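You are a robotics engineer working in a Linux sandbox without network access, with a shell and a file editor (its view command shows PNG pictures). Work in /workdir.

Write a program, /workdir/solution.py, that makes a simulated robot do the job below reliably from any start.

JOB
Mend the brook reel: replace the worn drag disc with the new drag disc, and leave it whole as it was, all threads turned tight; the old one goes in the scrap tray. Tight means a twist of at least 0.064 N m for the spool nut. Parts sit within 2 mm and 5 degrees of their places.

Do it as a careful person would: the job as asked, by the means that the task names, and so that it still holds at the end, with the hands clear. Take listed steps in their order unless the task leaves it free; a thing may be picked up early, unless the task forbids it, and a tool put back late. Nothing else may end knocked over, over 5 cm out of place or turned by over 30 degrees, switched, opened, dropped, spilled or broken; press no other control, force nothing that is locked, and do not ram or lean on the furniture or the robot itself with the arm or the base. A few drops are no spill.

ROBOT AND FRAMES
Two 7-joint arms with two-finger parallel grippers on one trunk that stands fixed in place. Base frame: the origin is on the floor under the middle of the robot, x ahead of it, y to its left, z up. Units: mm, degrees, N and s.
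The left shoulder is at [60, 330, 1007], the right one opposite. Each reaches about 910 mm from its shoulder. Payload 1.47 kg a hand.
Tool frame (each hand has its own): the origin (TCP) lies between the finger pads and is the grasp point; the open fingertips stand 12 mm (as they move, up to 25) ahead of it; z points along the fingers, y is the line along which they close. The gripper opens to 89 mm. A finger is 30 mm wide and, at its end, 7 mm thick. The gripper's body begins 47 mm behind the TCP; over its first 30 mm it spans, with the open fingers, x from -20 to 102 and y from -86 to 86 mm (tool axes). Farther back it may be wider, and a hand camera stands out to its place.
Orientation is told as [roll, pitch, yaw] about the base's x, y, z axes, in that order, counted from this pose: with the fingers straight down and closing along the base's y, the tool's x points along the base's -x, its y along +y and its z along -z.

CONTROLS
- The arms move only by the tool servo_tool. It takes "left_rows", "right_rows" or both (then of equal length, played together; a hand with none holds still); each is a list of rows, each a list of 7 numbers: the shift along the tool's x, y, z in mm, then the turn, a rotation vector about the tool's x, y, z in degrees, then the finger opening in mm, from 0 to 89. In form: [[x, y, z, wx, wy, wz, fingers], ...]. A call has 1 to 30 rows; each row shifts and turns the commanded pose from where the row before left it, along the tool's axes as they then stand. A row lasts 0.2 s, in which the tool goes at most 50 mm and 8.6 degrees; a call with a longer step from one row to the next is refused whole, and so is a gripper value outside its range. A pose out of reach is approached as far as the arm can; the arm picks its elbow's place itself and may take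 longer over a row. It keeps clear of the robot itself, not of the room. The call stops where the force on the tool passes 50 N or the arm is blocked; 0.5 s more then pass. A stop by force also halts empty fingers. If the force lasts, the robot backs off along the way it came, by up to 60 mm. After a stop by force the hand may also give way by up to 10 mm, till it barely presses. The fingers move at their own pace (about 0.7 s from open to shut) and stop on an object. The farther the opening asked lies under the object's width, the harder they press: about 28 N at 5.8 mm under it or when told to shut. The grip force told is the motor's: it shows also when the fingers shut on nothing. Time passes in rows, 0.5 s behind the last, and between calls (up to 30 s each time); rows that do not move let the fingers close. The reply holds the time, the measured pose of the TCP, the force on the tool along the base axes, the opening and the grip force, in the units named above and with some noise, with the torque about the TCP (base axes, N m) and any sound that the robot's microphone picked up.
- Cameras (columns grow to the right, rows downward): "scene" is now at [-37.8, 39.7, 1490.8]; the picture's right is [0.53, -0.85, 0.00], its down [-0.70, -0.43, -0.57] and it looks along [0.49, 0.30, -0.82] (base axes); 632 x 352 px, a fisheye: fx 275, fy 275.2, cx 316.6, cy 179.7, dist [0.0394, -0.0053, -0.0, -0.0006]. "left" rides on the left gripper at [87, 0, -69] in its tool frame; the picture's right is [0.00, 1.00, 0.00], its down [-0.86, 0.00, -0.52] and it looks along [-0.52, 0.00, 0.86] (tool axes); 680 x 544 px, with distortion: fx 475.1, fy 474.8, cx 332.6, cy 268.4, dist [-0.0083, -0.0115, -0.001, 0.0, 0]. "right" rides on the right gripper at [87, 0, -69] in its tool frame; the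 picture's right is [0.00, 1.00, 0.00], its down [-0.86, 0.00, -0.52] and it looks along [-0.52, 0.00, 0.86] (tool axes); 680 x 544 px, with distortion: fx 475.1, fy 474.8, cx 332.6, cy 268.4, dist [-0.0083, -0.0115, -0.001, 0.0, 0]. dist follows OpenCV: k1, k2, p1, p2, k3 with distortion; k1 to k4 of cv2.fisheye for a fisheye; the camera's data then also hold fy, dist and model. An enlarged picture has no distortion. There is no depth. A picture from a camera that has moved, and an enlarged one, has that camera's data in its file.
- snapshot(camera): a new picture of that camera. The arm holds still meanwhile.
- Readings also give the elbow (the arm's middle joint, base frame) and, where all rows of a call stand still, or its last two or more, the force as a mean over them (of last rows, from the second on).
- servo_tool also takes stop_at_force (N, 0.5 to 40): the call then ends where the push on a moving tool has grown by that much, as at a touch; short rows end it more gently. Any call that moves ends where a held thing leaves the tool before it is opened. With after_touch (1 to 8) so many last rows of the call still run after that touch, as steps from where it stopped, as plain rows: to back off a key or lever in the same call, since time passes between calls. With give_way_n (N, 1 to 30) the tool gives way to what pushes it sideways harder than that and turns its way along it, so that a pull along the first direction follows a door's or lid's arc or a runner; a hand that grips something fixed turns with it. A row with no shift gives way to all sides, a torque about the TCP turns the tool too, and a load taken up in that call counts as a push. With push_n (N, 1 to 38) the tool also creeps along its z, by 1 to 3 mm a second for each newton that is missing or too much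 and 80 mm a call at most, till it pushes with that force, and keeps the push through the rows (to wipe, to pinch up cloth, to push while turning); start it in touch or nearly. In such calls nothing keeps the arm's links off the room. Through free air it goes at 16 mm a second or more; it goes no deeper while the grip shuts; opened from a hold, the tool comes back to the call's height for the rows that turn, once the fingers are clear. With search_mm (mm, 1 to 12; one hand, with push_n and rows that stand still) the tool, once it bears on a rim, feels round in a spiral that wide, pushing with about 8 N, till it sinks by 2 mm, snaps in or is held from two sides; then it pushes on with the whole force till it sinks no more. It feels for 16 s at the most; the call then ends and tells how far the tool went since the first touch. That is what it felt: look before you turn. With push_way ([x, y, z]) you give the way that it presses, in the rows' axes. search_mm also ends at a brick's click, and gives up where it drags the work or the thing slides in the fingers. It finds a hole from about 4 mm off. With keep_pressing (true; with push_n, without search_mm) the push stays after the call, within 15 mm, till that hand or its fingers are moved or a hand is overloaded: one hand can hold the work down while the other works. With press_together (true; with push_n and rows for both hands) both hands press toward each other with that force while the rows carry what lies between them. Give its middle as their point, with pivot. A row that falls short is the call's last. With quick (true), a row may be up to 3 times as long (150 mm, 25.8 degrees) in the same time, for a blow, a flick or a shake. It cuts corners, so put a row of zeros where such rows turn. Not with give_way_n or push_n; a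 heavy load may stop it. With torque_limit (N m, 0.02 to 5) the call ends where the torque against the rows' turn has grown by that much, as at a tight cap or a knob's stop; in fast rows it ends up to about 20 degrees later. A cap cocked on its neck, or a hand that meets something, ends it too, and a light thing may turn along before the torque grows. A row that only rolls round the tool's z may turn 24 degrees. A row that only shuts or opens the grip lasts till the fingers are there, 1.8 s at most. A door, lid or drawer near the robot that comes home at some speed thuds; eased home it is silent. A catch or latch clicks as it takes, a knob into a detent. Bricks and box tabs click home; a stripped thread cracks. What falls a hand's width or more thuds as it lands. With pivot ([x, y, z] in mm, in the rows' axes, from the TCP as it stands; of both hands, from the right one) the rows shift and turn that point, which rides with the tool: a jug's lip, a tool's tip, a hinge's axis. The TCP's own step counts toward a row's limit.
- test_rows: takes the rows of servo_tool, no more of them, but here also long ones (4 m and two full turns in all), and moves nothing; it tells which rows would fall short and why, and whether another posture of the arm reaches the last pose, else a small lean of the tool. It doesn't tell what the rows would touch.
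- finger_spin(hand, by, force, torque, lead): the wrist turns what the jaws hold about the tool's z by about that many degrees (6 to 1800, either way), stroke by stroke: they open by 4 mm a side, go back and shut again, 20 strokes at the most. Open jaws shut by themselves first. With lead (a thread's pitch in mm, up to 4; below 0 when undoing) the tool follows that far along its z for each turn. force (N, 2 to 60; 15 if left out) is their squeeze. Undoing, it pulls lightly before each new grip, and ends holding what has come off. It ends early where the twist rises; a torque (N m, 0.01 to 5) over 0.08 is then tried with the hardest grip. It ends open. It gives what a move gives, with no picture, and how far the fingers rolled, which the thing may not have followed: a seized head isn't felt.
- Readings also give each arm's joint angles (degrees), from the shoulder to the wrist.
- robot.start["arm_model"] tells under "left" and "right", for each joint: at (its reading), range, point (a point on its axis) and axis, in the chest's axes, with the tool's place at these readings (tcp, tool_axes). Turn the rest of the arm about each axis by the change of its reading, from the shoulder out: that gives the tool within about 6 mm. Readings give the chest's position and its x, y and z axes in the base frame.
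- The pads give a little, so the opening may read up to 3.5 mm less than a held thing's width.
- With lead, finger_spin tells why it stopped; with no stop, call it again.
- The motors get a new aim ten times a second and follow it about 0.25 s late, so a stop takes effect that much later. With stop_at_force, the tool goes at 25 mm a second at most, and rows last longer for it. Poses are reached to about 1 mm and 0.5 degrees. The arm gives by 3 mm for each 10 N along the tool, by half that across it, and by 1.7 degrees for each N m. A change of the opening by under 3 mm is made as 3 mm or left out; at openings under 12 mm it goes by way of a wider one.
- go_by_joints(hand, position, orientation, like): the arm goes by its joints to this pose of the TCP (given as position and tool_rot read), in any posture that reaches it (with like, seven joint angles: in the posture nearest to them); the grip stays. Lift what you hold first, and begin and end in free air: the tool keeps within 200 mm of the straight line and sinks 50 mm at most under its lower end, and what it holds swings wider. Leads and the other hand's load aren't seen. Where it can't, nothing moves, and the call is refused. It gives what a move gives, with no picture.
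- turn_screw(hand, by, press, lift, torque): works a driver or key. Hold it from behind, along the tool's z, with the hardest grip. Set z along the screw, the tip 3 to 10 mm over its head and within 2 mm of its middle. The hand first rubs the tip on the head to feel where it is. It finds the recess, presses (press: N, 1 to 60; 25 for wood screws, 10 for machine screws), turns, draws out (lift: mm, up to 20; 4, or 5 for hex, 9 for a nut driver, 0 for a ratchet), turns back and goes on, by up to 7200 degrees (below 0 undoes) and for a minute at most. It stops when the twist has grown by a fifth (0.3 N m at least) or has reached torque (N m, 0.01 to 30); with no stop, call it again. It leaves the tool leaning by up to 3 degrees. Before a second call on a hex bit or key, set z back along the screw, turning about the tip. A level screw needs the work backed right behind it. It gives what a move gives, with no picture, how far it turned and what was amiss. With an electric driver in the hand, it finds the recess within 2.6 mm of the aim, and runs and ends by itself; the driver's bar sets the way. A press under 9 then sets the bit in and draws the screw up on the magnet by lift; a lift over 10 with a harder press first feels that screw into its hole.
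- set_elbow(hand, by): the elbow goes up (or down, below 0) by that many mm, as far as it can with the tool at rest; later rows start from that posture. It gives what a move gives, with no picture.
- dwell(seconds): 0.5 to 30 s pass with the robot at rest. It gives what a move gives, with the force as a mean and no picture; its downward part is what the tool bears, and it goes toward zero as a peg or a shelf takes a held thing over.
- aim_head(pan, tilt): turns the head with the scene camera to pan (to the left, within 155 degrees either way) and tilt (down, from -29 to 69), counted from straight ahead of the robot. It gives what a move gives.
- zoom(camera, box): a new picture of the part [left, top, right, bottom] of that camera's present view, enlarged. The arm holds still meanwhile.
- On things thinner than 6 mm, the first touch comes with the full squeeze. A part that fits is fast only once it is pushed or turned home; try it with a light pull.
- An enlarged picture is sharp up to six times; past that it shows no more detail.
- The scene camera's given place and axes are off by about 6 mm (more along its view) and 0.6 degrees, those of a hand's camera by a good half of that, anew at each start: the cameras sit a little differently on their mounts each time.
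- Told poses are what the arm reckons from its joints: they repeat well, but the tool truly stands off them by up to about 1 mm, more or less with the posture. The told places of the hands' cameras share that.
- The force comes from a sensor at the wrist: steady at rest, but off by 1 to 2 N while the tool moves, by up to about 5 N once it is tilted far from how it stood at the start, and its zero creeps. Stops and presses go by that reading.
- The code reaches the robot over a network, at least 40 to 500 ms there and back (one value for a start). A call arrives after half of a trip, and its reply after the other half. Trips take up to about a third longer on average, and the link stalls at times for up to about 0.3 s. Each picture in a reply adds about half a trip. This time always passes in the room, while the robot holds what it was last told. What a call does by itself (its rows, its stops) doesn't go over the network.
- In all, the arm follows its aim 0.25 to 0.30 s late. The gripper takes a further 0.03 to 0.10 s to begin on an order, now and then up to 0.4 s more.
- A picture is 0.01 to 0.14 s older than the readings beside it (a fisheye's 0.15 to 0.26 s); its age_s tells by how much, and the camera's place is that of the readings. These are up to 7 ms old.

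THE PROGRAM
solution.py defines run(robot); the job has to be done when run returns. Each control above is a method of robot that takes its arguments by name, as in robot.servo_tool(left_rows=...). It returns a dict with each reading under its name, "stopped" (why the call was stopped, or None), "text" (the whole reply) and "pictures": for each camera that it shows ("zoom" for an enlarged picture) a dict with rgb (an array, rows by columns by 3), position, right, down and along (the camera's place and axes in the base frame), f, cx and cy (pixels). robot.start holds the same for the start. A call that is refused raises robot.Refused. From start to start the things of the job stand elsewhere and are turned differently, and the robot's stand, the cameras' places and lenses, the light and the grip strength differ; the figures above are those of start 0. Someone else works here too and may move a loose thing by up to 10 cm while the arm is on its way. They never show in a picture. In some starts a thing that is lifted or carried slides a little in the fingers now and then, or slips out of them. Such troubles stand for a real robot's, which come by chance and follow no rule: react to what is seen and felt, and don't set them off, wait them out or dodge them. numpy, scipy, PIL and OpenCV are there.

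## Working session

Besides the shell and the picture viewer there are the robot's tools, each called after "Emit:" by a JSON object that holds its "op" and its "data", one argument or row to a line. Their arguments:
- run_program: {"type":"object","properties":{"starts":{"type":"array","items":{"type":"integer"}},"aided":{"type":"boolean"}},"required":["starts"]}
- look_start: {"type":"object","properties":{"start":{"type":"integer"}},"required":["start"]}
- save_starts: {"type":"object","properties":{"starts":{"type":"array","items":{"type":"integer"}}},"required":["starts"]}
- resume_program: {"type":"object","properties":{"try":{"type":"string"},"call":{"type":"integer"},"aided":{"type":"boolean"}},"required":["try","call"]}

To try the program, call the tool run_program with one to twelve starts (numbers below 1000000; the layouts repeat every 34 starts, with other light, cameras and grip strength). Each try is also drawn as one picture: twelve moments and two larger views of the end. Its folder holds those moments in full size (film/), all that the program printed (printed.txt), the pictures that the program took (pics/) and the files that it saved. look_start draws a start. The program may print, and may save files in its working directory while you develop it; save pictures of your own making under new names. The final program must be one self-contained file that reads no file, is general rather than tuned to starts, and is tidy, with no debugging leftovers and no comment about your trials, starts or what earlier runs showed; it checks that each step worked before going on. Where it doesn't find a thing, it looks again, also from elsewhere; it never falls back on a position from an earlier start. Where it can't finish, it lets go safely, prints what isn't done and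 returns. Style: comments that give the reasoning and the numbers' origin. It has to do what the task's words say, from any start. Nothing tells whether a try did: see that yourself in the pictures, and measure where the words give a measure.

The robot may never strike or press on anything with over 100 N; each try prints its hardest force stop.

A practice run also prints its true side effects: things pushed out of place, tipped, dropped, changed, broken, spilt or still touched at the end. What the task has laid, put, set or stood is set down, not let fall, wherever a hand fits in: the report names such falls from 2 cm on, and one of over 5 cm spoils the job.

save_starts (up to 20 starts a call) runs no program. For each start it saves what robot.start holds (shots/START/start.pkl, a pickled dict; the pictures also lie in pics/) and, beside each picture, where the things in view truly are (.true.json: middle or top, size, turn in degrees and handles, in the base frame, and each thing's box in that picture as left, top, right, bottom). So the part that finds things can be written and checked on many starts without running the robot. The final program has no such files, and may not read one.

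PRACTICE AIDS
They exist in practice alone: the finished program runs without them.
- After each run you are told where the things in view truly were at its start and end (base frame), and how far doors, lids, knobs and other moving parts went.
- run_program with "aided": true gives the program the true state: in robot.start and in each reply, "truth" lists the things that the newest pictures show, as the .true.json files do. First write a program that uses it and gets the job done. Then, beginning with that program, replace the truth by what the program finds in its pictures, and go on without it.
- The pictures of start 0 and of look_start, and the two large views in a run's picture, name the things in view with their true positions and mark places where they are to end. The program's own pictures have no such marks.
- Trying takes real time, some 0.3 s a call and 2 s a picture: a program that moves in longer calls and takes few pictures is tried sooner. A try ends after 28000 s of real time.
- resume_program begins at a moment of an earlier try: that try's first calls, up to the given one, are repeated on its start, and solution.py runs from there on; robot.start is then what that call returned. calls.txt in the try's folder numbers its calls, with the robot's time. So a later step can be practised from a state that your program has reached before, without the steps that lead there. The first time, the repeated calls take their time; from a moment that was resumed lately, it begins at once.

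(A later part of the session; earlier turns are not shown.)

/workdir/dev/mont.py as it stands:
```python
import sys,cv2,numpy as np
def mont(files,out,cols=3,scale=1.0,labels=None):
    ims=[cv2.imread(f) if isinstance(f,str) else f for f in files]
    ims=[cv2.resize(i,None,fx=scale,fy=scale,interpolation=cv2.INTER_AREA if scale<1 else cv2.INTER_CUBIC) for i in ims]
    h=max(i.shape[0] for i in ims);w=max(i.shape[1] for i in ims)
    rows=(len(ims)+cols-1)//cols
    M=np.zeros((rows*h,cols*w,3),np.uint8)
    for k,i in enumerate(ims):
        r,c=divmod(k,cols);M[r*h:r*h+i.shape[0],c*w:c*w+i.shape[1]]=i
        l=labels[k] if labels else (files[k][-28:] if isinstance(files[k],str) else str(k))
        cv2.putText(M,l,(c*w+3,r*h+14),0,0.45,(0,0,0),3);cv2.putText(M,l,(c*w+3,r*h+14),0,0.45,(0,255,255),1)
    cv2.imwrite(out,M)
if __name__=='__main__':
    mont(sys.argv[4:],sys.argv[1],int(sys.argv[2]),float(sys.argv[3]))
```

```bash
cd /workdir; d=$(ls -d runs/* | tail -1); echo $d; sed 's/J \[[^]]*\]//' $d/printed.txt | cut -c1-250 | head -42; ls $d/pics/*.png | tr '\n' ' '
```

```text
runs/004_start0
go [ 620 -120  800] -> [619.5, -119.7, 800.0] [-0.1, 0.2, -0.1] F [0.1, 0.1, -0.1] T [-0.02, 0.02, 0.0] w 88.8 0.1  stop None t 3.1 []
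dwell -> [619.6, -119.6, 800.1] [-0.1, 0.2, -0.1] F [0.1, 0.2, -0.1] T [-0.04, 0.02, 0.01] w 88.8 0.0  stop None t 4.2 []
dwell -> [619.6, -119.6, 800.0] [-0.1, 0.2, -0.1] F [0.2, 0.0, 0.2] T [-0.01, 0.03, 0.0] w 88.8 0.1  stop None t 5.3 []
dwell -> [619.6, -119.6, 800.0] [-0.1, 0.2, -0.1] F [0.0, 0.1, 0.1] T [-0.02, -0.01, 0.0] w 88.8 0.1  stop None t 6.4 []
zero -> [619.6, -119.6, 800.1] [-0.1, 0.2, -0.1] F [0.1, 0.1, -0.1] T [-0.03, 0.01, 0.0] w 88.8 0.0  stop None t 8.2 []
zero -> [619.6, -119.6, 800.1] [-0.1, 0.2, -0.1] F [0.1, 0.1, 0.0] T [-0.02, 0.01, 0.0] w 88.8 0.1  stop None t 9.2 []
x-0.3 -> [619.6, -119.6, 799.9] [-0.1, 0.2, 0.0] F [-0.2, 0.1, 0.2] T [-0.01, -0.02, -0.01] w 88.8 0.0  stop None t 9.9 []
x-0.3 -> [619.4, -119.7, 799.9] [-0.1, 0.2, -0.1] F [-0.1, 0.3, 0.1] T [-0.03, -0.01, 0.0] w 88.8 0.0  stop None t 10.7 []
x-0.3 -> [618.7, -119.5, 799.7] [-0.1, 0.2, 0.0] F [0.1, 0.2, 0.1] T [-0.02, 0.03, -0.01] w 88.8 0.0  stop None t 11.6 []
x-0.3 -> [618.3, -119.5, 799.6] [-0.1, 0.2, 0.0] F [0.2, 0.1, -0.1] T [-0.01, 0.04, -0.01] w 88.8 0.0  stop None t 12.4 []
go [ 620 -120  800] -> [620.4, -120.0, 800.0] [0.2, -0.3, -0.1] F [0.1, 0.2, 0.3] T [-0.04, 0.01, 0.0] w 88.8 0.0  stop None t 13.4 []
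go [ 620 -120  800] -> [619.4, -120.7, 799.8] [-0.1, 0.2, 0.0] F [0.1, -0.1, 0.2] T [0.01, 0.01, 0.0] w 88.8 0.0  stop None t 14.4 []
go [ 620 -120  800] -> [620.5, -120.0, 799.5] [-0.1, 0.2, 0.0] F [0.2, -0.1, 0.2] T [0.02, 0.03, -0.01] w 88.8 0.0  stop None t 15.3 []
go [ 620 -120  738] -> [620.3, -119.0, 742.2] [0.1, -0.2, 0.0] F [0.0, 0.0, 0.6] T [-0.02, 0.01, 0.0] w 88.8 0.0  stop stopped in row 23 (right hand): the force on the tool changed by as much as was asked; the commanded pose now lies on the row's lin
dwell -> [620.3, -119.0, 742.3] [0.2, -0.2, 0.0] F [-0.2, -0.1, 0.4] T [0.01, 0.0, -0.01] w 88.8 0.1  stop None t 23.2 []
go [ 620 -120  738] -> [619.8, -120.4, 748.7] [0.1, -0.2, 0.0] F [0.0, 0.0, 0.3] T [0.0, 0.0, 0.0] w 70.1 0.2  stop stopped in row 15 (right hand): the force on the tool changed by as much as was asked; the commanded pose now lies on the row's line, 
dwell -> [619.8, -120.4, 748.7] [0.2, -0.2, 0.0] F [-0.1, 0.1, 0.1] T [-0.02, 0.0, 0.0] w 70.1 0.3  stop None t 29.5 []
go [ 620 -120  738] -> [620.4, -119.8, 751.4] [-0.1, 0.2, 0.0] F [-0.1, -0.1, 0.5] T [0.0, 0.01, 0.0] w 58.8 0.1  stop stopped in row 13 (right hand): the force on the tool changed by as much as was asked; the commanded pose now lies on the row's lin
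dwell -> [620.5, -119.8, 751.4] [-0.1, 0.2, 0.0] F [-0.2, 0.1, 0.3] T [-0.01, 0.0, 0.0] w 58.8 0.1  stop None t 35.5 []
go [ 620 -120  738] -> [619.8, -120.6, 753.7] [-0.1, 0.2, 0.0] F [0.1, 0.0, 0.2] T [-0.01, 0.03, -0.01] w 44.9 0.0  stop stopped in row 10 (right hand): the force on the tool changed by as much as was asked; the commanded pose now lies on the row's l
dwell -> [619.9, -120.6, 753.7] [-0.1, 0.2, 0.0] F [0.0, 0.1, 0.1] T [-0.02, 0.01, -0.01] w 44.9 0.1  stop None t 40.8 []
go [ 620 -120  738] -> [619.8, -119.4, 754.4] [0.1, -0.2, -0.1] F [0.2, 0.2, 0.6] T [-0.01, 0.01, -0.01] w 37.9 0.0  stop stopped in row 10 (right hand): the force on the tool changed by as much as was asked; the commanded pose now lies on the row's 
dwell -> [619.8, -119.5, 754.3] [0.1, -0.2, -0.1] F [0.2, 0.0, 0.5] T [0.0, 0.05, -0.01] w 37.9 0.1  stop None t 46.1 []
go [ 620 -120  738] -> [620.2, -120.3, 754.9] [-0.1, 0.0, 0.4] F [-0.1, 0.0, 0.4] T [0.0, 0.0, 0.0] w 30.0 0.0  stop stopped in row 9 (right hand): the force on the tool changed by as much as was asked; the commanded pose now lies on the row's line, 
dwell -> [620.4, -120.3, 754.9] [-0.1, 0.0, 0.4] F [0.0, 0.1, 0.0] T [-0.01, 0.01, 0.0] w 30.0 0.1  stop None t 51.2 []
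go [ 620 -120  738] -> [619.4, -119.4, 755.0] [0.0, 0.0, -0.1] F [-0.1, 0.1, 0.3] T [-0.05, 0.01, 0.0] w 24.0 0.1  stop stopped in row 10 (right hand): the force on the tool changed by as much as was asked; the commanded pose now lies on the row's li
dwell -> [619.5, -119.4, 755.0] [-0.1, 0.0, -0.1] F [-0.2, 0.1, 0.2] T [-0.03, -0.02, -0.01] w 24.0 0.1  stop None t 56.7 []
go [ 620 -120  738] -> [620.1, -120.1, 755.3] [-0.1, 0.1, -0.1] F [-0.3, -0.3, 0.7] T [0.02, -0.02, 0.0] w 16.1 0.1  stop stopped in row 9 (right hand): the force on the tool changed by as much as was asked; the commanded pose now lies on the row's l
dwell -> [620.2, -120.1, 755.3] [-0.1, 0.0, -0.1] F [-0.2, 0.0, 0.4] T [0.0, -0.01, 0.0] w 16.1 0.0  stop None t 61.9 []
go [ 620 -120  738] -> [620.0, -120.1, 754.4] [-0.1, 0.0, -0.1] F [-0.1, 0.0, 0.4] T [-0.01, -0.01, 0.0] w 0.0 22.6  stop stopped in row 10 (right hand): the force on the tool changed by as much as was asked; the commanded pose now lies on the row's 
dwell -> [620.1, -120.1, 754.4] [-0.1, 0.0, -0.1] F [-0.3, 0.0, 0.5] T [-0.01, -0.04, 0.0] w 0.0 22.5  stop None t 67.2 []
time_s: 67.2
left_position: [422.4, 189.4, 1032.5]
left_tool_rot: [0.0, 0.0, 0.0]
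left_contact_force: [-0.1, -0.6, 0.3]
left_mean force: [0.07, -0.28, 0.23]
left_torque: [0.07, -0.01, -0.01]
left_width: 88.8
left_grasp_force: 0.1
left_joint angles: [38.8, -18.2, -15.3, 123.9, -4.9, 73.8, -154.4]
left_elbow: [35.0, 367.9, 1301.0]
right_position: [620.1, -120.1, 754.4]
runs/004_start0/pics/000_left.png runs/004_start0/pics/000_right.png runs/004_start0/pics/000_scene.png runs/004_start0/pics/018_right.png runs/004_start0/pics/023_right.png runs/004_start0/pics/028_right.png runs/004_start0/pics/033_right.png runs/004_start0/pics/038_right.png runs/004_start0/pics/043_right.png runs/004_start0/pics/048_right.png runs/004_start0/pics/053_right.png runs/004_start0/pics/058_right.png runs/004_start0/pics/064_right.png runs/004_start0/pics/065_zoom.png runs/004_start0/pics/068_right.png runs/004_start0/pics/069_zoom.png 
```

```bash
cd /workdir; d=runs/004_start0/pics; python3 dev/mont.py /tmp/m.png 3 0.8 $d/0{28,43,53}_right.png $d/064_right.png $d/065_zoom.png $d/069_zoom.png
```

```text
(no output)
```

View /tmp/m.png

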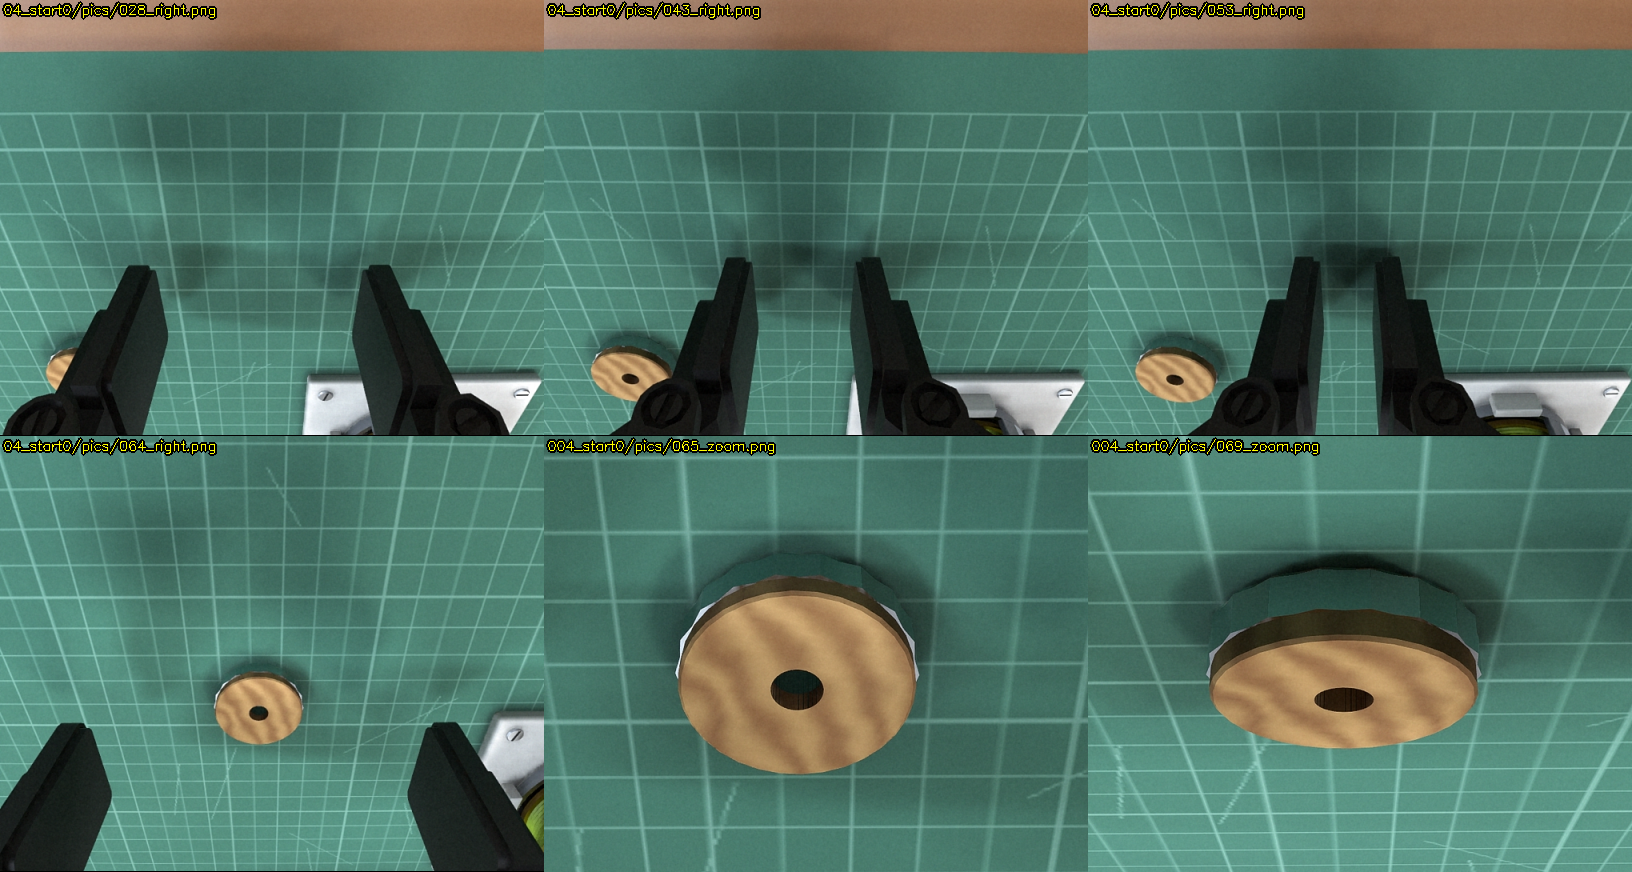

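```bash
cd /workdir; cat > dev/lib0.py <<'E'
import numpy as np, cv2, json
from scipy.spatial.transform import Rotation as Rot
R0=np.diag([-1.,1,-1])
def rotm(rpy): return Rot.from_euler('xyz',rpy,degrees=True).as_matrix()@R0
def tip(w): return float(np.interp(w,[0,16,24,30,38,45,59,70,89],[24.4,25.2,25.1,24.9,24.3,23.7,21.4,18.7,12.3]))
class Arm:
    def __init__(s,robot,side):
        s.r=robot;s.side=side;s.last=robot.start
        s.p=np.array(robot.start[side+'_position'],float);s.R=rotm(robot.start[side+'_tool_rot']);s.w=min(89,robot.start[side+'_width'])
    def sync(s,rep):
        s.last=rep;s.p=np.array(rep[s.side+'_position'],float);s.R=rotm(rep[s.side+'_tool_rot'])
    def rows(s,p,R,w,step=40,ang=8):
        d=np.array(p,float)-s.p;rv=Rot.from_matrix(s.R.T@R).as_rotvec()
        n=int(max(1,np.ceil(np.linalg.norm(d)/step),np.ceil(np.degrees(np.linalg.norm(rv))/ang)))
        out=[];Rc=s.R.copy()
        for i in range(n):
            out.append([*(Rc.T@d/n),*np.degrees(rv/n),w]);Rc=Rc@Rot.from_rotvec(rv/n).as_matrix()
        return [[float(v) for v in r] for r in out]
    def go(s,p=None,R=None,w=None,step=40,ang=8,hold=0,show=True,**kw):
        p=s.p if p is None else np.array(p,float);R=s.R if R is None else R
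        if w is not None:s.w=w
        rows=s.rows(p,R,s.w,step,ang)+[[0,0,0,0,0,0,s.w]]*hold
        for i in range(0,len(rows),30):
            rep=s.r.servo_tool(**{s.side+'_rows':rows[i:i+30]},**kw)
            if rep['stopped']:break
        s.last=rep
        if rep['stopped'] or 'push_n' in kw or 'give_way_n' in kw: s.sync(rep)
        else: s.p=p;s.R=R
        if show: s.show(rep,'go %s'%np.round(p,1))
        return rep
    def show(s,rep,tag=''):
        k=s.side
        ex=[l for l in rep['text'].split('\n') if not l.startswith(('left_','right_','chest','head','time_s'))]
        print(tag,'->',rep[k+'_position'],rep[k+'_tool_rot'],'F',rep[k+'_contact_force'],'T',rep[k+'_torque'],'w',rep[k+'_width'],rep[k+'_grasp_force'],'t',rep['time_s'],ex)
        if 'truth' in rep:
            print('      ',[(t['name'],t['centre'],t['yaw'],t['tilt']) for t in rep['truth'] if 'centre' in t and any(n in t['name'] for n in('spool','disc','frame'))])
    def look(s,box=(200,200,466,466)):
        rep=s.r.zoom(camera=s.side,box=list(box))
        if 'truth' in rep:
            print('      ',[(t['name'],t['centre'],t['yaw'],t['tilt']) for t in rep['truth'] if 'centre' in t and any(n in t['name'] for n in('spool','disc','frame'))])
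        return rep
def truth(rep,name):
    for t in rep.get('truth',[]):
        if t['name']==name and 'centre' in t:return t
E
cat > dev/e3.py <<'E'
def run(robot):
    A=Arm(robot,'right')
    A.go([710,-55,850],rotm([0,0,0]),w=30)
    A.go([710,-55,804.3],step=10,stop_at_force=3)
    A.look()
    A.go(w=13,hold=3)
    A.look()
    for i in range(6):
        rep=robot.finger_spin(hand='right',by=-360,lead=-1.0,force=20);A.show(rep,'spin');A.sync(rep)
        A.look()
        if rep['right_grasp_force']>5: break
E
cat dev/lib0.py dev/e3.py > solution.py
```

```text
(no output)
```

Emit:
{"op": "run_program", "data": {
  "starts": [0],
  "aided": true
}}

```text
start 0: the program ran to its end; ended at 25 s after 7 calls; force stops 0; side effects: fr nut is still touched; picture: runs/005_start0/film.png
truly, at the start (base frame, mm): new drag disc middle [662.0, -185.0, 734.0], turned 69.0 degrees; reel spool middle [710.0, -55.0, 759.0], turned -130.0 degrees; spool nut middle [710.0, -55.0, 775.0], turned -90.0 degrees; scrap tray top [649.0, 141.0, 734.0], turned -73.0 degrees; paste tub middle [610.0, 340.0, 746.0], turned -78.0 degrees; scrap tray middle [649.0, 141.0, 741.0], turned -73.0 degrees; exhaust header middle [616.0, -405.0, 745.0], turned -80.0 degrees; leader packet middle [700.0, 334.0, 744.0], turned -98.0 degrees
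truly, at the end (base frame, mm): new drag disc middle [662.0, -185.0, 734.0], turned 69.0 degrees; reel spool middle [711.0, -55.0, 764.0], turned -131.0 degrees; spool nut middle [711.0, -55.0, 781.0], turned 79.0 degrees; scrap tray top [649.0, 141.0, 734.0], turned -73.0 degrees; reel frame middle [717.0, -55.0, 759.0], turned -91.0 degrees; brook reel leaflet middle [882.0, -2.0, 863.0], turned -90.0 degrees; scrap tray middle [649.0, 141.0, 741.0], turned -73.0 degrees; parachute pack middle [795.0, -390.0, 739.0], turned -75.0 degrees; paste tub middle [610.0, 340.0, 746.0], turned -78.0 degrees; leader packet middle [700.0, 334.0, 744.0], turned -98.0 degrees; nymph case middle [800.0, 338.0, 743.0], turned -84.0 degrees; thin wheel middle [795.0, -477.0, 751.0], turned -90.0 degrees
go [710. -55. 850.] -> [709.9, -54.7, 851.4] [-0.1, 0.2, 0.0] F [0.0, -0.2, 0.1] T [0.03, 0.0, -0.01] w 29.5 0.1 t 3.6 ["right joints allow a turn about the tool's z of: [350.0, -10.0]"]
       [('new drag disc', [662.0, -185.0, 734.0], 69.0, 0), ('reel spool', [710.0, -55.0, 759.0], -130.0, 0), ('spool nut', [710.0, -55.0, 775.0], -90.0, 0), ('reel frame', [716.0, -55.0, 754.0], -90.0, 0)]
go [710.  -55.  804.3] -> [709.9, -54.2, 805.8] [-0.1, 0.3, 0.0] F [-0.2, -0.2, 0.0] T [0.01, -0.02, 0.0] w 29.5 0.2 t 6.0 ["right joints allow a turn about the tool's z of: [350.0, -10.0]"]
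       [('new drag disc', [662.0, -185.0, 734.0], 69.0, 0), ('reel spool', [710.0, -55.0, 759.0], -130.0, 0), ('spool nut', [710.0, -55.0, 775.0], -90.0, 0), ('reel frame', [716.0, -55.0, 754.0], -90.0, 0)]
       [('new drag disc', [662.0, -185.0, 734.0], 69.0, 0), ('reel spool', [710.0, -55.0, 759.0], -130.0, 0), ('spool nut', [710.0, -55.0, 775.0], -90.0, 0), ('reel frame', [716.0, -55.0, 754.0], -90.0, 0)]
go [710.  -55.  804.3] -> [710.0, -54.3, 806.0] [0.0, 0.2, 0.0] F [-0.7, -0.6, 1.9] T [0.06, 0.03, 0.01] w 15.6 17.4 t 8.4 ["right joints allow a turn about the tool's z of: [350.0, -10.0]"]
       [('new drag disc', [662.0, -185.0, 734.0], 69.0, 0), ('reel spool', [710.0, -54.0, 759.0], -130.0, 0), ('spool nut', [710.0, -54.0, 775.0], -91.0, 1), ('reel frame', [716.0, -54.0, 754.0], -91.0, 0)]
       [('new drag disc', [662.0, -185.0, 734.0], 69.0, 0), ('reel spool', [710.0, -54.0, 759.0], -130.0, 0), ('spool nut', [710.0, -54.0, 775.0], -91.0, 1), ('reel frame', [716.0, -54.0, 754.0], -91.0, 0)]
spin -> [711.2, -54.8, 811.1] [-0.2, 0.2, -10.1] F [0.0, -0.3, -1.0] T [0.0, 0.01, -0.01] w 15.6 27.4 t 24.5 ['fingers rolled: -170.0', 'strokes: 2', 'stopped: it has come off its thread and is still held']
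       [('new drag disc', [662.0, -185.0, 734.0], 69.0, 0), ('reel spool', [711.0, -55.0, 764.0], -131.0, 1), ('spool nut', [711.0, -55.0, 781.0], 79.0, 1), ('reel frame', [717.0, -55.0, 759.0], -91.0, 1)]
       [('new drag disc', [662.0, -185.0, 734.0], 69.0, 0), ('reel spool', [711.0, -55.0, 764.0], -131.0, 1), ('spool nut', [711.0, -55.0, 781.0], 79.0, 1), ('reel frame', [717.0, -55.0, 759.0], -91.0, 1)]
```

```bash
cd /workdir; d=$(ls -d runs/* | tail -1); echo $d; cat $d/calls.txt | tr '\n' ';'; python3 dev/mont.py /tmp/m.png 3 0.8 $d/pics/*zoom.png
```

```text
runs/005_start0
1 3.6 s servo_tool;2 6.0 s servo_tool;3 6.0 s zoom;4 8.4 s servo_tool;5 8.5 s zoom;6 24.5 s finger_spin;7 24.5 s zoom;
```

View /tmp/m.png

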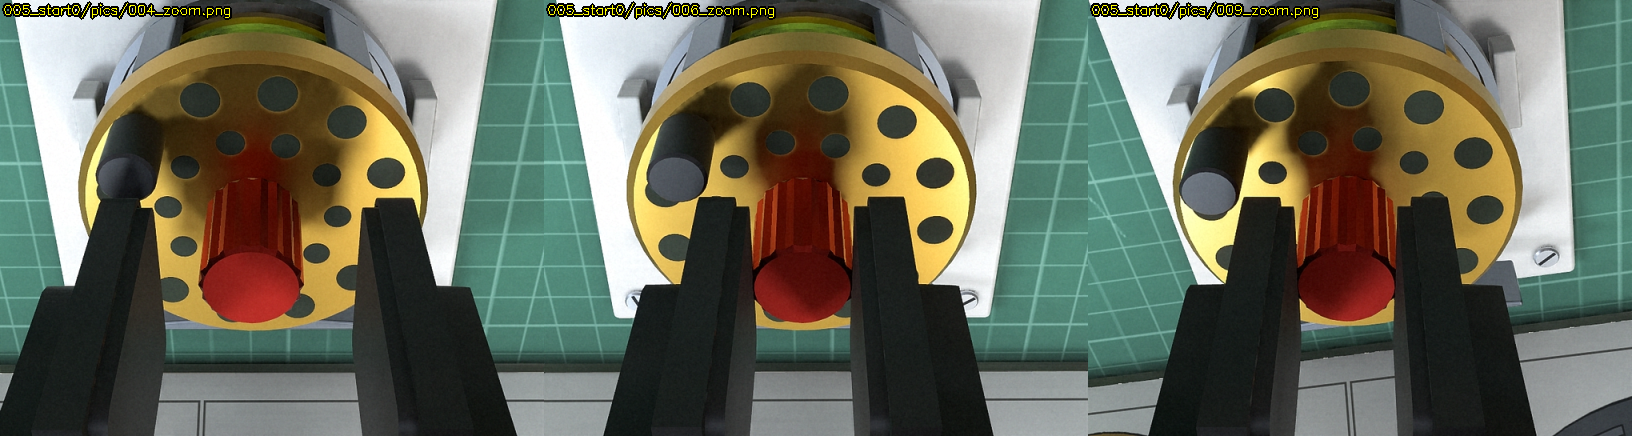

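```bash
cd /workdir; cat >> dev/lib0.py <<'E'
def fine(A,p,R=None,n=3,tol=0.25):
    p=np.array(p,float);R=A.R if R is None else R
    for i in range(n):
        m=np.array(A.last[A.side+'_position']);e=p-m
        if np.abs(e).max()<tol:break
        A.go(A.p+e*0.8,show=False)
    A.show(A.last,'fine %s'%p)
E
cat > dev/e3.py <<'E'
def run(robot):
    A=Arm(robot,'right')
    A.go([710,-55,850],rotm([0,0,0]),w=26)
    A.go([710,-55,804.3],step=10,stop_at_force=3)
    fine(A,[710,-55,804.5])
    A.look()
    z=[0,0,0,0,0,0]
    for i in range(14):
        rows=[[0,0,0,0,0,22.5,24]]*4+[z+[24]]+[z+[10]]*2+[[0,0,0,0,0,-22.5,10]]*4+[z+[10]]*2
        rep=robot.servo_tool(right_rows=rows);A.show(rep,'stroke %d'%i)
        rep=robot.servo_tool(right_rows=[z+[24]]);
        if i%2: A.look()
E
cat dev/lib0.py dev/e3.py > solution.py
```

```text
(no output)
```

Emit:
{"op": "run_program", "data": {
  "starts": [0],
  "aided": true
}}

```text
start 0: the program ran to its end; ended at 74 s after 39 calls; force stops 0; side effects: none; picture: runs/006_start0/film.png
truly, at the start (base frame, mm): new drag disc middle [662.0, -185.0, 734.0], turned 69.0 degrees; reel spool middle [710.0, -55.0, 759.0], turned -130.0 degrees; spool nut middle [710.0, -55.0, 775.0], turned -90.0 degrees; scrap tray top [649.0, 141.0, 734.0], turned -73.0 degrees; paste tub middle [610.0, 340.0, 746.0], turned -78.0 degrees; scrap tray middle [649.0, 141.0, 741.0], turned -73.0 degrees; exhaust header middle [616.0, -405.0, 745.0], turned -80.0 degrees; leader packet middle [700.0, 334.0, 744.0], turned -98.0 degrees
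truly, at the end (base frame, mm): new drag disc middle [662.0, -185.0, 734.0], turned 69.0 degrees; reel spool middle [710.0, -55.0, 759.0], turned -130.0 degrees; spool nut middle [710.0, -55.0, 778.0], turned 89.0 degrees; scrap tray top [649.0, 141.0, 734.0], turned -73.0 degrees; reel frame middle [717.0, -55.0, 754.0], turned -90.0 degrees; brook reel leaflet middle [882.0, -2.0, 863.0], turned -90.0 degrees; scrap tray middle [649.0, 141.0, 741.0], turned -73.0 degrees; parachute pack middle [795.0, -390.0, 739.0], turned -75.0 degrees; paste tub middle [610.0, 340.0, 746.0], turned -78.0 degrees; leader packet middle [700.0, 334.0, 744.0], turned -98.0 degrees; nymph case middle [800.0, 338.0, 743.0], turned -84.0 degrees
6, -1.0, 0.2] T [-0.02, 0.03, -0.01] w 15.6 24.3 t 54.1 ["right joints allow a turn about the tool's z of: [350.0, -10.0]"]
       [('new drag disc', [662.0, -185.0, 734.0], 69.0, 0), ('reel spool', [711.0, -55.0, 759.0], -130.0, 0), ('spool nut', [711.0, -55.0, 777.0], 89.0, 0), ('reel frame', [717.0, -55.0, 754.0], -90.0, 0)]
       [('new drag disc', [662.0, -185.0, 734.0], 69.0, 0), ('reel spool', [711.0, -55.0, 759.0], -130.0, 0), ('spool nut', [711.0, -55.0, 777.0], 89.0, 0), ('reel frame', [717.0, -55.0, 754.0], -90.0, 0)]
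stroke 10 -> [710.2, -54.7, 804.7] [-0.2, 0.1, 0.1] F [-0.7, -0.9, 0.6] T [-0.09, 0.06, 0.0] w 15.6 23.4 t 58.9 ["right joints allow a turn about the tool's z of: [350.0, -10.0]"]
       [('new drag disc', [662.0, -185.0, 734.0], 69.0, 0), ('reel spool', [711.0, -54.0, 759.0], -130.0, 0), ('spool nut', [711.0, -54.0, 777.0], 179.0, 0), ('reel frame', [717.0, -55.0, 754.0], -90.0, 0)]
stroke 11 -> [709.5, -54.6, 804.4] [-0.3, 0.0, -0.1] F [0.5, -1.2, 0.5] T [-0.04, 0.02, -0.01] w 15.6 24.2 t 63.7 ["right joints allow a turn about the tool's z of: [350.0, -10.0]"]
       [('new drag disc', [662.0, -185.0, 734.0], 69.0, 0), ('reel spool', [710.0, -54.0, 759.0], -130.0, 0), ('spool nut', [710.0, -54.0, 777.0], -91.0, 0), ('reel frame', [716.0, -55.0, 754.0], -90.0, 0)]
       [('new drag disc', [662.0, -185.0, 734.0], 69.0, 0), ('reel spool', [710.0, -54.0, 759.0], -130.0, 0), ('spool nut', [710.0, -55.0, 777.0], -91.0, 0), ('reel frame', [716.0, -55.0, 754.0], -91.0, 0)]
stroke 12 -> [709.9, -54.9, 804.4] [-0.1, -0.2, 0.0] F [0.0, -0.2, 0.4] T [-0.01, -0.01, 0.01] w 15.6 24.0 t 68.5 ["right joints allow a turn about the tool's z of: [350.0, -10.0]"]
       [('new drag disc', [662.0, -185.0, 734.0], 69.0, 0), ('reel spool', [710.0, -55.0, 759.0], -130.0, 0), ('spool nut', [710.0, -55.0, 777.0], -1.0, 0), ('reel frame', [716.0, -55.0, 754.0], -90.0, 0)]
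stroke 13 -> [710.0, -54.9, 804.1] [-0.1, -0.1, 0.0] F [0.1, -0.1, 0.3] T [-0.02, 0.03, 0.01] w 15.6 23.8 t 73.2 ["right joints allow a turn about the tool's z of: [350.0, -10.0]"]
       [('new drag disc', [662.0, -185.0, 734.0], 69.0, 0), ('reel spool', [710.0, -55.0, 759.0], -130.0, 0), ('spool nut', [710.0, -55.0, 778.0], 89.0, 0), ('reel frame', [717.0, -55.0, 754.0], -90.0, 0)]
       [('new drag disc', [662.0, -185.0, 734.0], 69.0, 0), ('reel spool', [710.0, -55.0, 759.0], -130.0, 0), ('spool nut', [710.0, -55.0, 778.0], 89.0, 0), ('reel frame', [717.0, -55.0, 754.0], -90.0, 0)]
```

```bash
cd /workdir; d=$(ls -d runs/* | tail -1); echo $d; grep -v "^  " $d/printed.txt | cut -c1-150; grep -o "'spool nut'[^)]*" $d/printed.txt | uniq;  python3 dev/mont.py /tmp/m.png 4 0.6 $d/pics/*zoom.png
```

```text
runs/006_start0
go [710. -55. 850.] -> [710.0, -54.3, 851.4] [0.1, 0.0, 0.0] F [0.0, 0.0, 0.2] T [-0.01, -0.01, 0.0] w 25.7 0.0 t 3.5 ["right joints allow a turn abou
go [710.  -55.  804.3] -> [710.1, -55.2, 805.5] [0.1, 0.0, 0.0] F [0.0, -0.1, 0.1] T [0.02, 0.0, 0.0] w 25.7 0.0 t 6.7 ["right joints allow a turn abo
fine [710.  -55.  804.5] -> [710.1, -55.1, 804.4] [0.1, 0.0, 0.0] F [0.1, -0.2, 0.2] T [0.03, 0.01, 0.0] w 25.7 0.1 t 7.5 ["right joints allow a turn 
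stroke 0 -> [710.2, -54.6, 804.9] [-0.2, -0.1, 0.1] F [-0.7, -1.4, 0.5] T [-0.1, 0.04, 0.01] w 15.6 23.9 t 11.3 ["right joints allow a turn about the 
stroke 1 -> [710.0, -54.8, 805.2] [-0.2, -0.2, 0.1] F [0.6, -1.5, 2.6] T [-0.02, 0.0, -0.02] w 15.6 23.8 t 16.0 ["right joints allow a turn about the 
stroke 2 -> [710.0, -54.9, 804.5] [-0.1, 0.0, 0.2] F [0.2, -0.5, 0.0] T [0.02, 0.03, 0.0] w 15.6 24.1 t 20.7 ["right joints allow a turn about the too
stroke 3 -> [710.0, -54.5, 804.6] [-0.2, 0.0, -0.1] F [0.0, -0.7, 0.2] T [-0.02, -0.01, 0.0] w 15.6 24.7 t 25.5 ["right joints allow a turn about the 
stroke 4 -> [709.9, -54.9, 804.8] [0.0, 0.0, 0.1] F [0.0, -0.1, 0.4] T [0.0, 0.0, -0.01] w 15.6 24.3 t 30.2 ["right joints allow a turn about the tool
stroke 5 -> [709.8, -54.8, 804.3] [-0.2, -0.1, -0.1] F [0.5, -0.9, 0.4] T [-0.04, 0.0, -0.02] w 15.6 24.1 t 35.0 ["right joints allow a turn about the
stroke 6 -> [710.0, -54.9, 804.6] [0.0, -0.1, 0.1] F [-0.1, -0.4, 0.3] T [0.01, 0.01, 0.0] w 15.6 24.4 t 39.8 ["right joints allow a turn about the to
stroke 7 -> [709.9, -54.7, 804.3] [-0.1, 0.0, -0.2] F [0.0, -0.3, 0.2] T [-0.01, -0.01, 0.0] w 15.6 24.9 t 44.5 ["right joints allow a turn about the 
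stroke 8 -> [709.8, -54.7, 804.2] [0.0, 0.0, 0.1] F [0.2, -0.4, 0.3] T [0.03, 0.02, 0.0] w 15.6 24.4 t 49.4 ["right joints allow a turn about the tool
stroke 9 -> [710.3, -54.9, 804.0] [-0.2, 0.0, 0.2] F [-0.6, -1.0, 0.2] T [-0.02, 0.03, -0.01] w 15.6 24.3 t 54.1 ["right joints allow a turn about the
stroke 10 -> [710.2, -54.7, 804.7] [-0.2, 0.1, 0.1] F [-0.7, -0.9, 0.6] T [-0.09, 0.06, 0.0] w 15.6 23.4 t 58.9 ["right joints allow a turn about the 
stroke 11 -> [709.5, -54.6, 804.4] [-0.3, 0.0, -0.1] F [0.5, -1.2, 0.5] T [-0.04, 0.02, -0.01] w 15.6 24.2 t 63.7 ["right joints allow a turn about th
stroke 12 -> [709.9, -54.9, 804.4] [-0.1, -0.2, 0.0] F [0.0, -0.2, 0.4] T [-0.01, -0.01, 0.01] w 15.6 24.0 t 68.5 ["right joints allow a turn about th
stroke 13 -> [710.0, -54.9, 804.1] [-0.1, -0.1, 0.0] F [0.1, -0.1, 0.3] T [-0.02, 0.03, 0.01] w 15.6 23.8 t 73.2 ["right joints allow a turn about the
'spool nut', [710.0, -55.0, 775.0], -90.0, 0
'spool nut', [711.0, -54.0, 775.0], -1.0, 0
'spool nut', [710.0, -55.0, 775.0], 90.0, 0
'spool nut', [710.0, -55.0, 776.0], 180.0, 0
'spool nut', [711.0, -54.0, 776.0], -90.0, 0
'spool nut', [711.0, -55.0, 776.0], -90.0, 0
'spool nut', [710.0, -55.0, 776.0], 0.0, 0
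'spool nut', [710.0, -55.0, 776.0], 90.0, 0
'spool nut', [710.0, -55.0, 776.0], 89.0, 0
'spool nut', [711.0, -55.0, 776.0], 179.0, 0
'spool nut', [709.0, -54.0, 777.0], -91.0, 0
'spool nut', [709.0, -55.0, 777.0], -91.0, 0
'spool nut', [710.0, -54.0, 777.0], 0.0, 0
'spool nut', [711.0, -55.0, 777.0], 89.0, 0
'spool nut', [711.0, -54.0, 777.0], 179.0, 0
'spool nut', [710.0, -54.0, 777.0], -91.0, 0
'spool nut', [710.0, -55.0, 777.0], -91.0, 0
'spool nut', [710.0, -55.0, 777.0], -1.0, 0
'spool nut', [710.0, -55.0, 778.0], 89.0, 0
```

View /tmp/m.png

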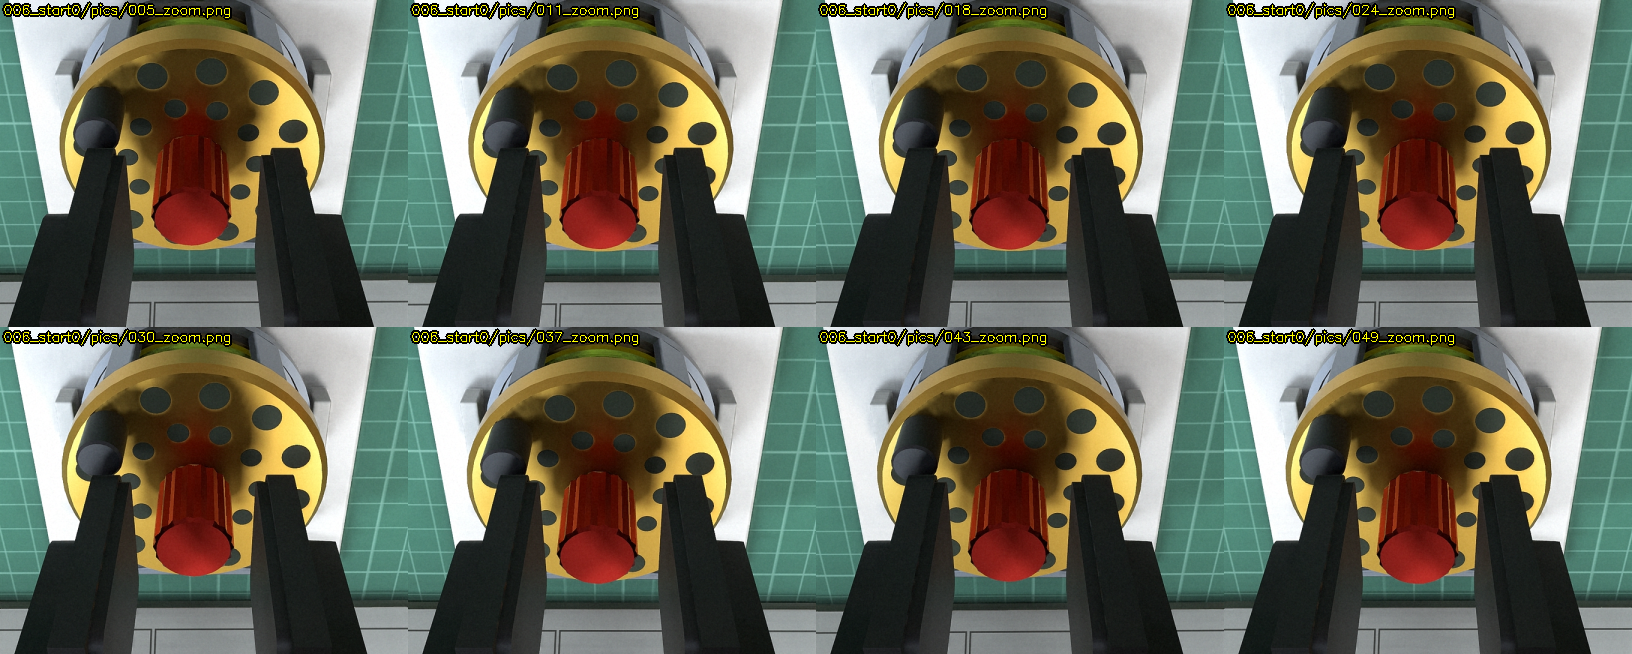

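```bash
cd /workdir; cat > dev/e4.py <<'E'
def run(robot):
    A=Arm(robot,'right')
    z=[0,0,0,0,0,0]
    for i in range(14):
        rows=[[0,0,0,0,0,22.5,24]]*4+[z+[24]]+[z+[10]]*2+[[0,0,0,0,0,-22.5,10]]*4+[z+[10]]*2
        rep=robot.servo_tool(right_rows=rows);f0=robot.dwell(seconds=0.5)['right_mean force']
        rep=robot.servo_tool(right_rows=[[0,0,-3.5,0,0,0,10]]+[z+[10]]*4);
        print(i,f0,rep['right_mean force'],rep['right_position'],[(t['name'],t['centre'],t['yaw'],t['tilt']) for t in rep['truth'] if 'centre' in t and any(n in t['name'] for n in('spool',))])
        if truth(rep,'reel spool')['centre'][2]<760: break
        rep=robot.servo_tool(right_rows=[[0,0,3.3,0,0,0,10],z+[10],z+[10],z+[24]]);
    A.sync(rep);A.w=10
    A.look()
    A.go(A.p+[0,0,25],step=5)
    A.look()
    rep=A.go([710,-55,850]);A.look((200,130,466,396))
E
cat dev/lib0.py dev/e4.py > solution.py
```

```text
(no output)
```

Emit:
{"op": "resume_program", "data": {
  "try": "runs/006_start0",
  "call": 39,
  "aided": true
}}

```text
start 0: the program ran to its end; ended at 155 s after 44 calls; force stops 0; side effects: fr nut is still touched; picture: runs/007_start0/film.png
truly, at the start (base frame, mm): new drag disc middle [662.0, -185.0, 734.0], turned 69.0 degrees; reel spool middle [710.0, -55.0, 759.0], turned -130.0 degrees; spool nut middle [710.0, -55.0, 775.0], turned -90.0 degrees; scrap tray top [649.0, 141.0, 734.0], turned -73.0 degrees; paste tub middle [610.0, 340.0, 746.0], turned -78.0 degrees; scrap tray middle [649.0, 141.0, 741.0], turned -73.0 degrees; exhaust header middle [616.0, -405.0, 745.0], turned -80.0 degrees; leader packet middle [700.0, 334.0, 744.0], turned -98.0 degrees
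truly, at the end (base frame, mm): new drag disc middle [662.0, -185.0, 734.0], turned 69.0 degrees; reel spool middle [711.0, -55.0, 759.0], turned -132.0 degrees; spool nut middle [710.0, -55.0, 822.0], turned -90.0 degrees; scrap tray top [649.0, 141.0, 734.0], turned -73.0 degrees; reel frame middle [717.0, -55.0, 754.0], turned -91.0 degrees; brook reel leaflet middle [882.0, -2.0, 863.0], turned -90.0 degrees; scrap tray middle [649.0, 141.0, 741.0], turned -73.0 degrees; parachute pack middle [795.0, -390.0, 739.0], turned -75.0 degrees; paste tub middle [610.0, 340.0, 746.0], turned -78.0 degrees; leader packet middle [700.0, 334.0, 744.0], turned -98.0 degrees; nymph case middle [800.0, 338.0, 743.0], turned -84.0 degrees; thin wheel middle [795.0, -477.0, 751.0], turned -90.0 degrees
 [('reel spool', [709.0, -55.0, 762.0], -131.0, 0), ('spool nut', [710.0, -55.0, 781.0], 89.0, 0)]
4 [0.36, -1.34, 0.48] [0.07, -0.28, -1.5] [709.6, -54.6, 807.5] [('reel spool', [709.0, -54.0, 762.0], -131.0, 0), ('spool nut', [709.0, -54.0, 781.0], 179.0, 0)]
5 [-0.23, -0.49, 0.27] [0.11, 0.16, -1.22] [709.6, -54.6, 808.0] [('reel spool', [710.0, -54.0, 762.0], -131.0, 0), ('spool nut', [710.0, -54.0, 782.0], -90.0, 0)]
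6 [-0.65, -0.35, 2.17] [-0.01, 0.1, -1.25] [709.5, -54.6, 808.6] [('reel spool', [710.0, -55.0, 762.0], -131.0, 0), ('spool nut', [710.0, -55.0, 781.0], 0.0, 0)]
7 [0.01, -0.05, -0.02] [0.03, 0.21, -1.22] [709.6, -54.7, 808.6] [('reel spool', [710.0, -55.0, 762.0], -131.0, 0), ('spool nut', [710.0, -55.0, 782.0], 90.0, 0)]
8 [0.16, -0.47, 0.31] [-0.15, -0.29, -1.47] [709.6, -54.8, 808.9] [('reel spool', [710.0, -55.0, 762.0], -131.0, 0), ('spool nut', [709.0, -55.0, 782.0], 180.0, 0)]
9 [-0.05, 0.0, 0.09] [0.06, 0.16, -0.13] [709.7, -54.6, 809.6] [('reel spool', [711.0, -55.0, 759.0], -132.0, 0), ('spool nut', [710.0, -55.0, 782.0], -90.0, 0)]
       [('new drag disc', [662.0, -185.0, 734.0], 69.0, 0), ('reel spool', [711.0, -55.0, 759.0], -132.0, 0), ('spool nut', [710.0, -55.0, 782.0], -90.0, 0), ('reel frame', [717.0, -55.0, 754.0], -91.0, 0)]
go [709.7 -54.6 834.6] -> [709.9, -54.3, 834.5] [-0.1, 0.1, 0.1] F [-0.1, 0.2, -0.1] T [-0.04, -0.01, 0.0] w 15.6 24.1 t 153.9 ["right joints allow a turn about the tool's z of: [350.0, -10.0]"]
       [('new drag disc', [662.0, -185.0, 734.0], 69.0, 0), ('reel spool', [711.0, -55.0, 759.0], -132.0, 0), ('spool nut', [710.0, -54.0, 808.0], -90.0, 0), ('reel frame', [717.0, -55.0, 754.0], -91.0, 0)]
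       [('new drag disc', [662.0, -185.0, 734.0], 69.0, 0), ('reel spool', [711.0, -55.0, 759.0], -132.0, 0), ('spool nut', [710.0, -54.0, 808.0], -90.0, 0), ('reel frame', [717.0, -55.0, 754.0], -91.0, 0)]
go [710. -55. 850.] -> [709.9, -55.2, 849.2] [-0.1, 0.2, 0.1] F [-0.1, 0.3, -0.4] T [-0.05, -0.01, 0.0] w 15.6 24.5 t 154.8 ["right joints allow a turn about the tool's z of: [350.0, -10.0]"]
       [('new drag disc', [662.0, -185.0, 734.0], 69.0, 0), ('reel spool', [711.0, -55.0, 759.0], -132.0, 0), ('spool nut', [710.0, -55.0, 822.0], -90.0, 0), ('reel frame', [717.0, -55.0, 754.0], -91.0, 0)]
       [('new drag disc', [662.0, -185.0, 734.0], 69.0, 0), ('reel spool', [711.0, -55.0, 759.0], -132.0, 0), ('spool nut', [710.0, -55.0, 822.0], -90.0, 0), ('reel frame', [717.0, -55.0, 754.0], -91.0, 0)]
```

```bash
cd /workdir; d=$(ls -d runs/* | tail -1); echo $d; tail -3 $d/calls.txt; python3 dev/mont.py /tmp/m.png 3 0.8 $(ls $d/pics/*zoom.png | tail -3)
```

```text
runs/007_start0
81 154.0 s zoom
82 154.8 s servo_tool
83 154.8 s zoom
```

View /tmp/m.png

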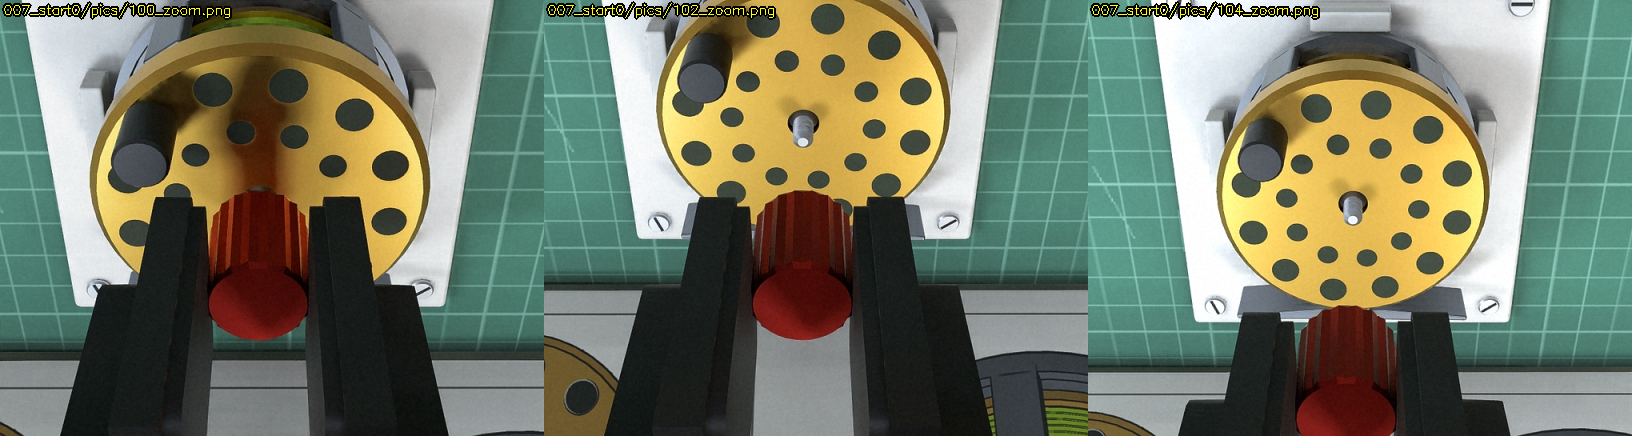

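```bash
cd /workdir; cat > dev/e5.py <<'E'
def run(robot):
    A=Arm(robot,'right');A.w=10;A.R=rotm([0,0,0])
    A.go([620,-10,830]);A.go([620,-10,772])
    A.go([620,-10,760],step=1,stop_at_force=1.5)
    A.go(w=26,hold=1);A.look()
    A.go([620,-10,830],step=20);A.look((200,130,466,396))
    A.go([710,-55,830],w=72)
    A.go([710,-55,790]);fine(A,[710.5,-55,782])
    robot.snapshot(camera='right')
    A.go(w=53,hold=3);
    robot.snapshot(camera='right')
    A.go(A.p+[0,0,10],step=2,hold=3)
    A.go(A.p+[0,0,40],step=4,hold=3)
    robot.snapshot(camera='right')
    A.go([620,-100,832]);A.go([620,-100,778])
    A.go([620,-100,760],step=1,stop_at_force=2.5)
    A.go(w=72,hold=1);robot.snapshot(camera='right')
    A.go([620,-100,830],step=20);A.look((200,130,466,396))
    A.go([710,-55,830],w=45)
    A.look((200,130,466,396))
    A.go([715,-55,800],rotm([0,-25,0]),w=89)
    A.look((200,130,466,396))
    A.go([710,-55,830],rotm([0,0,0]))
    A.go([710,-55,830],rotm([0,0,-70]))
    A.look((200,130,466,396))
    A.go([710,-55,830],rotm([0,0,0]))
E
cat dev/lib0.py dev/e5.py > solution.py
```

```text
(no output)
```

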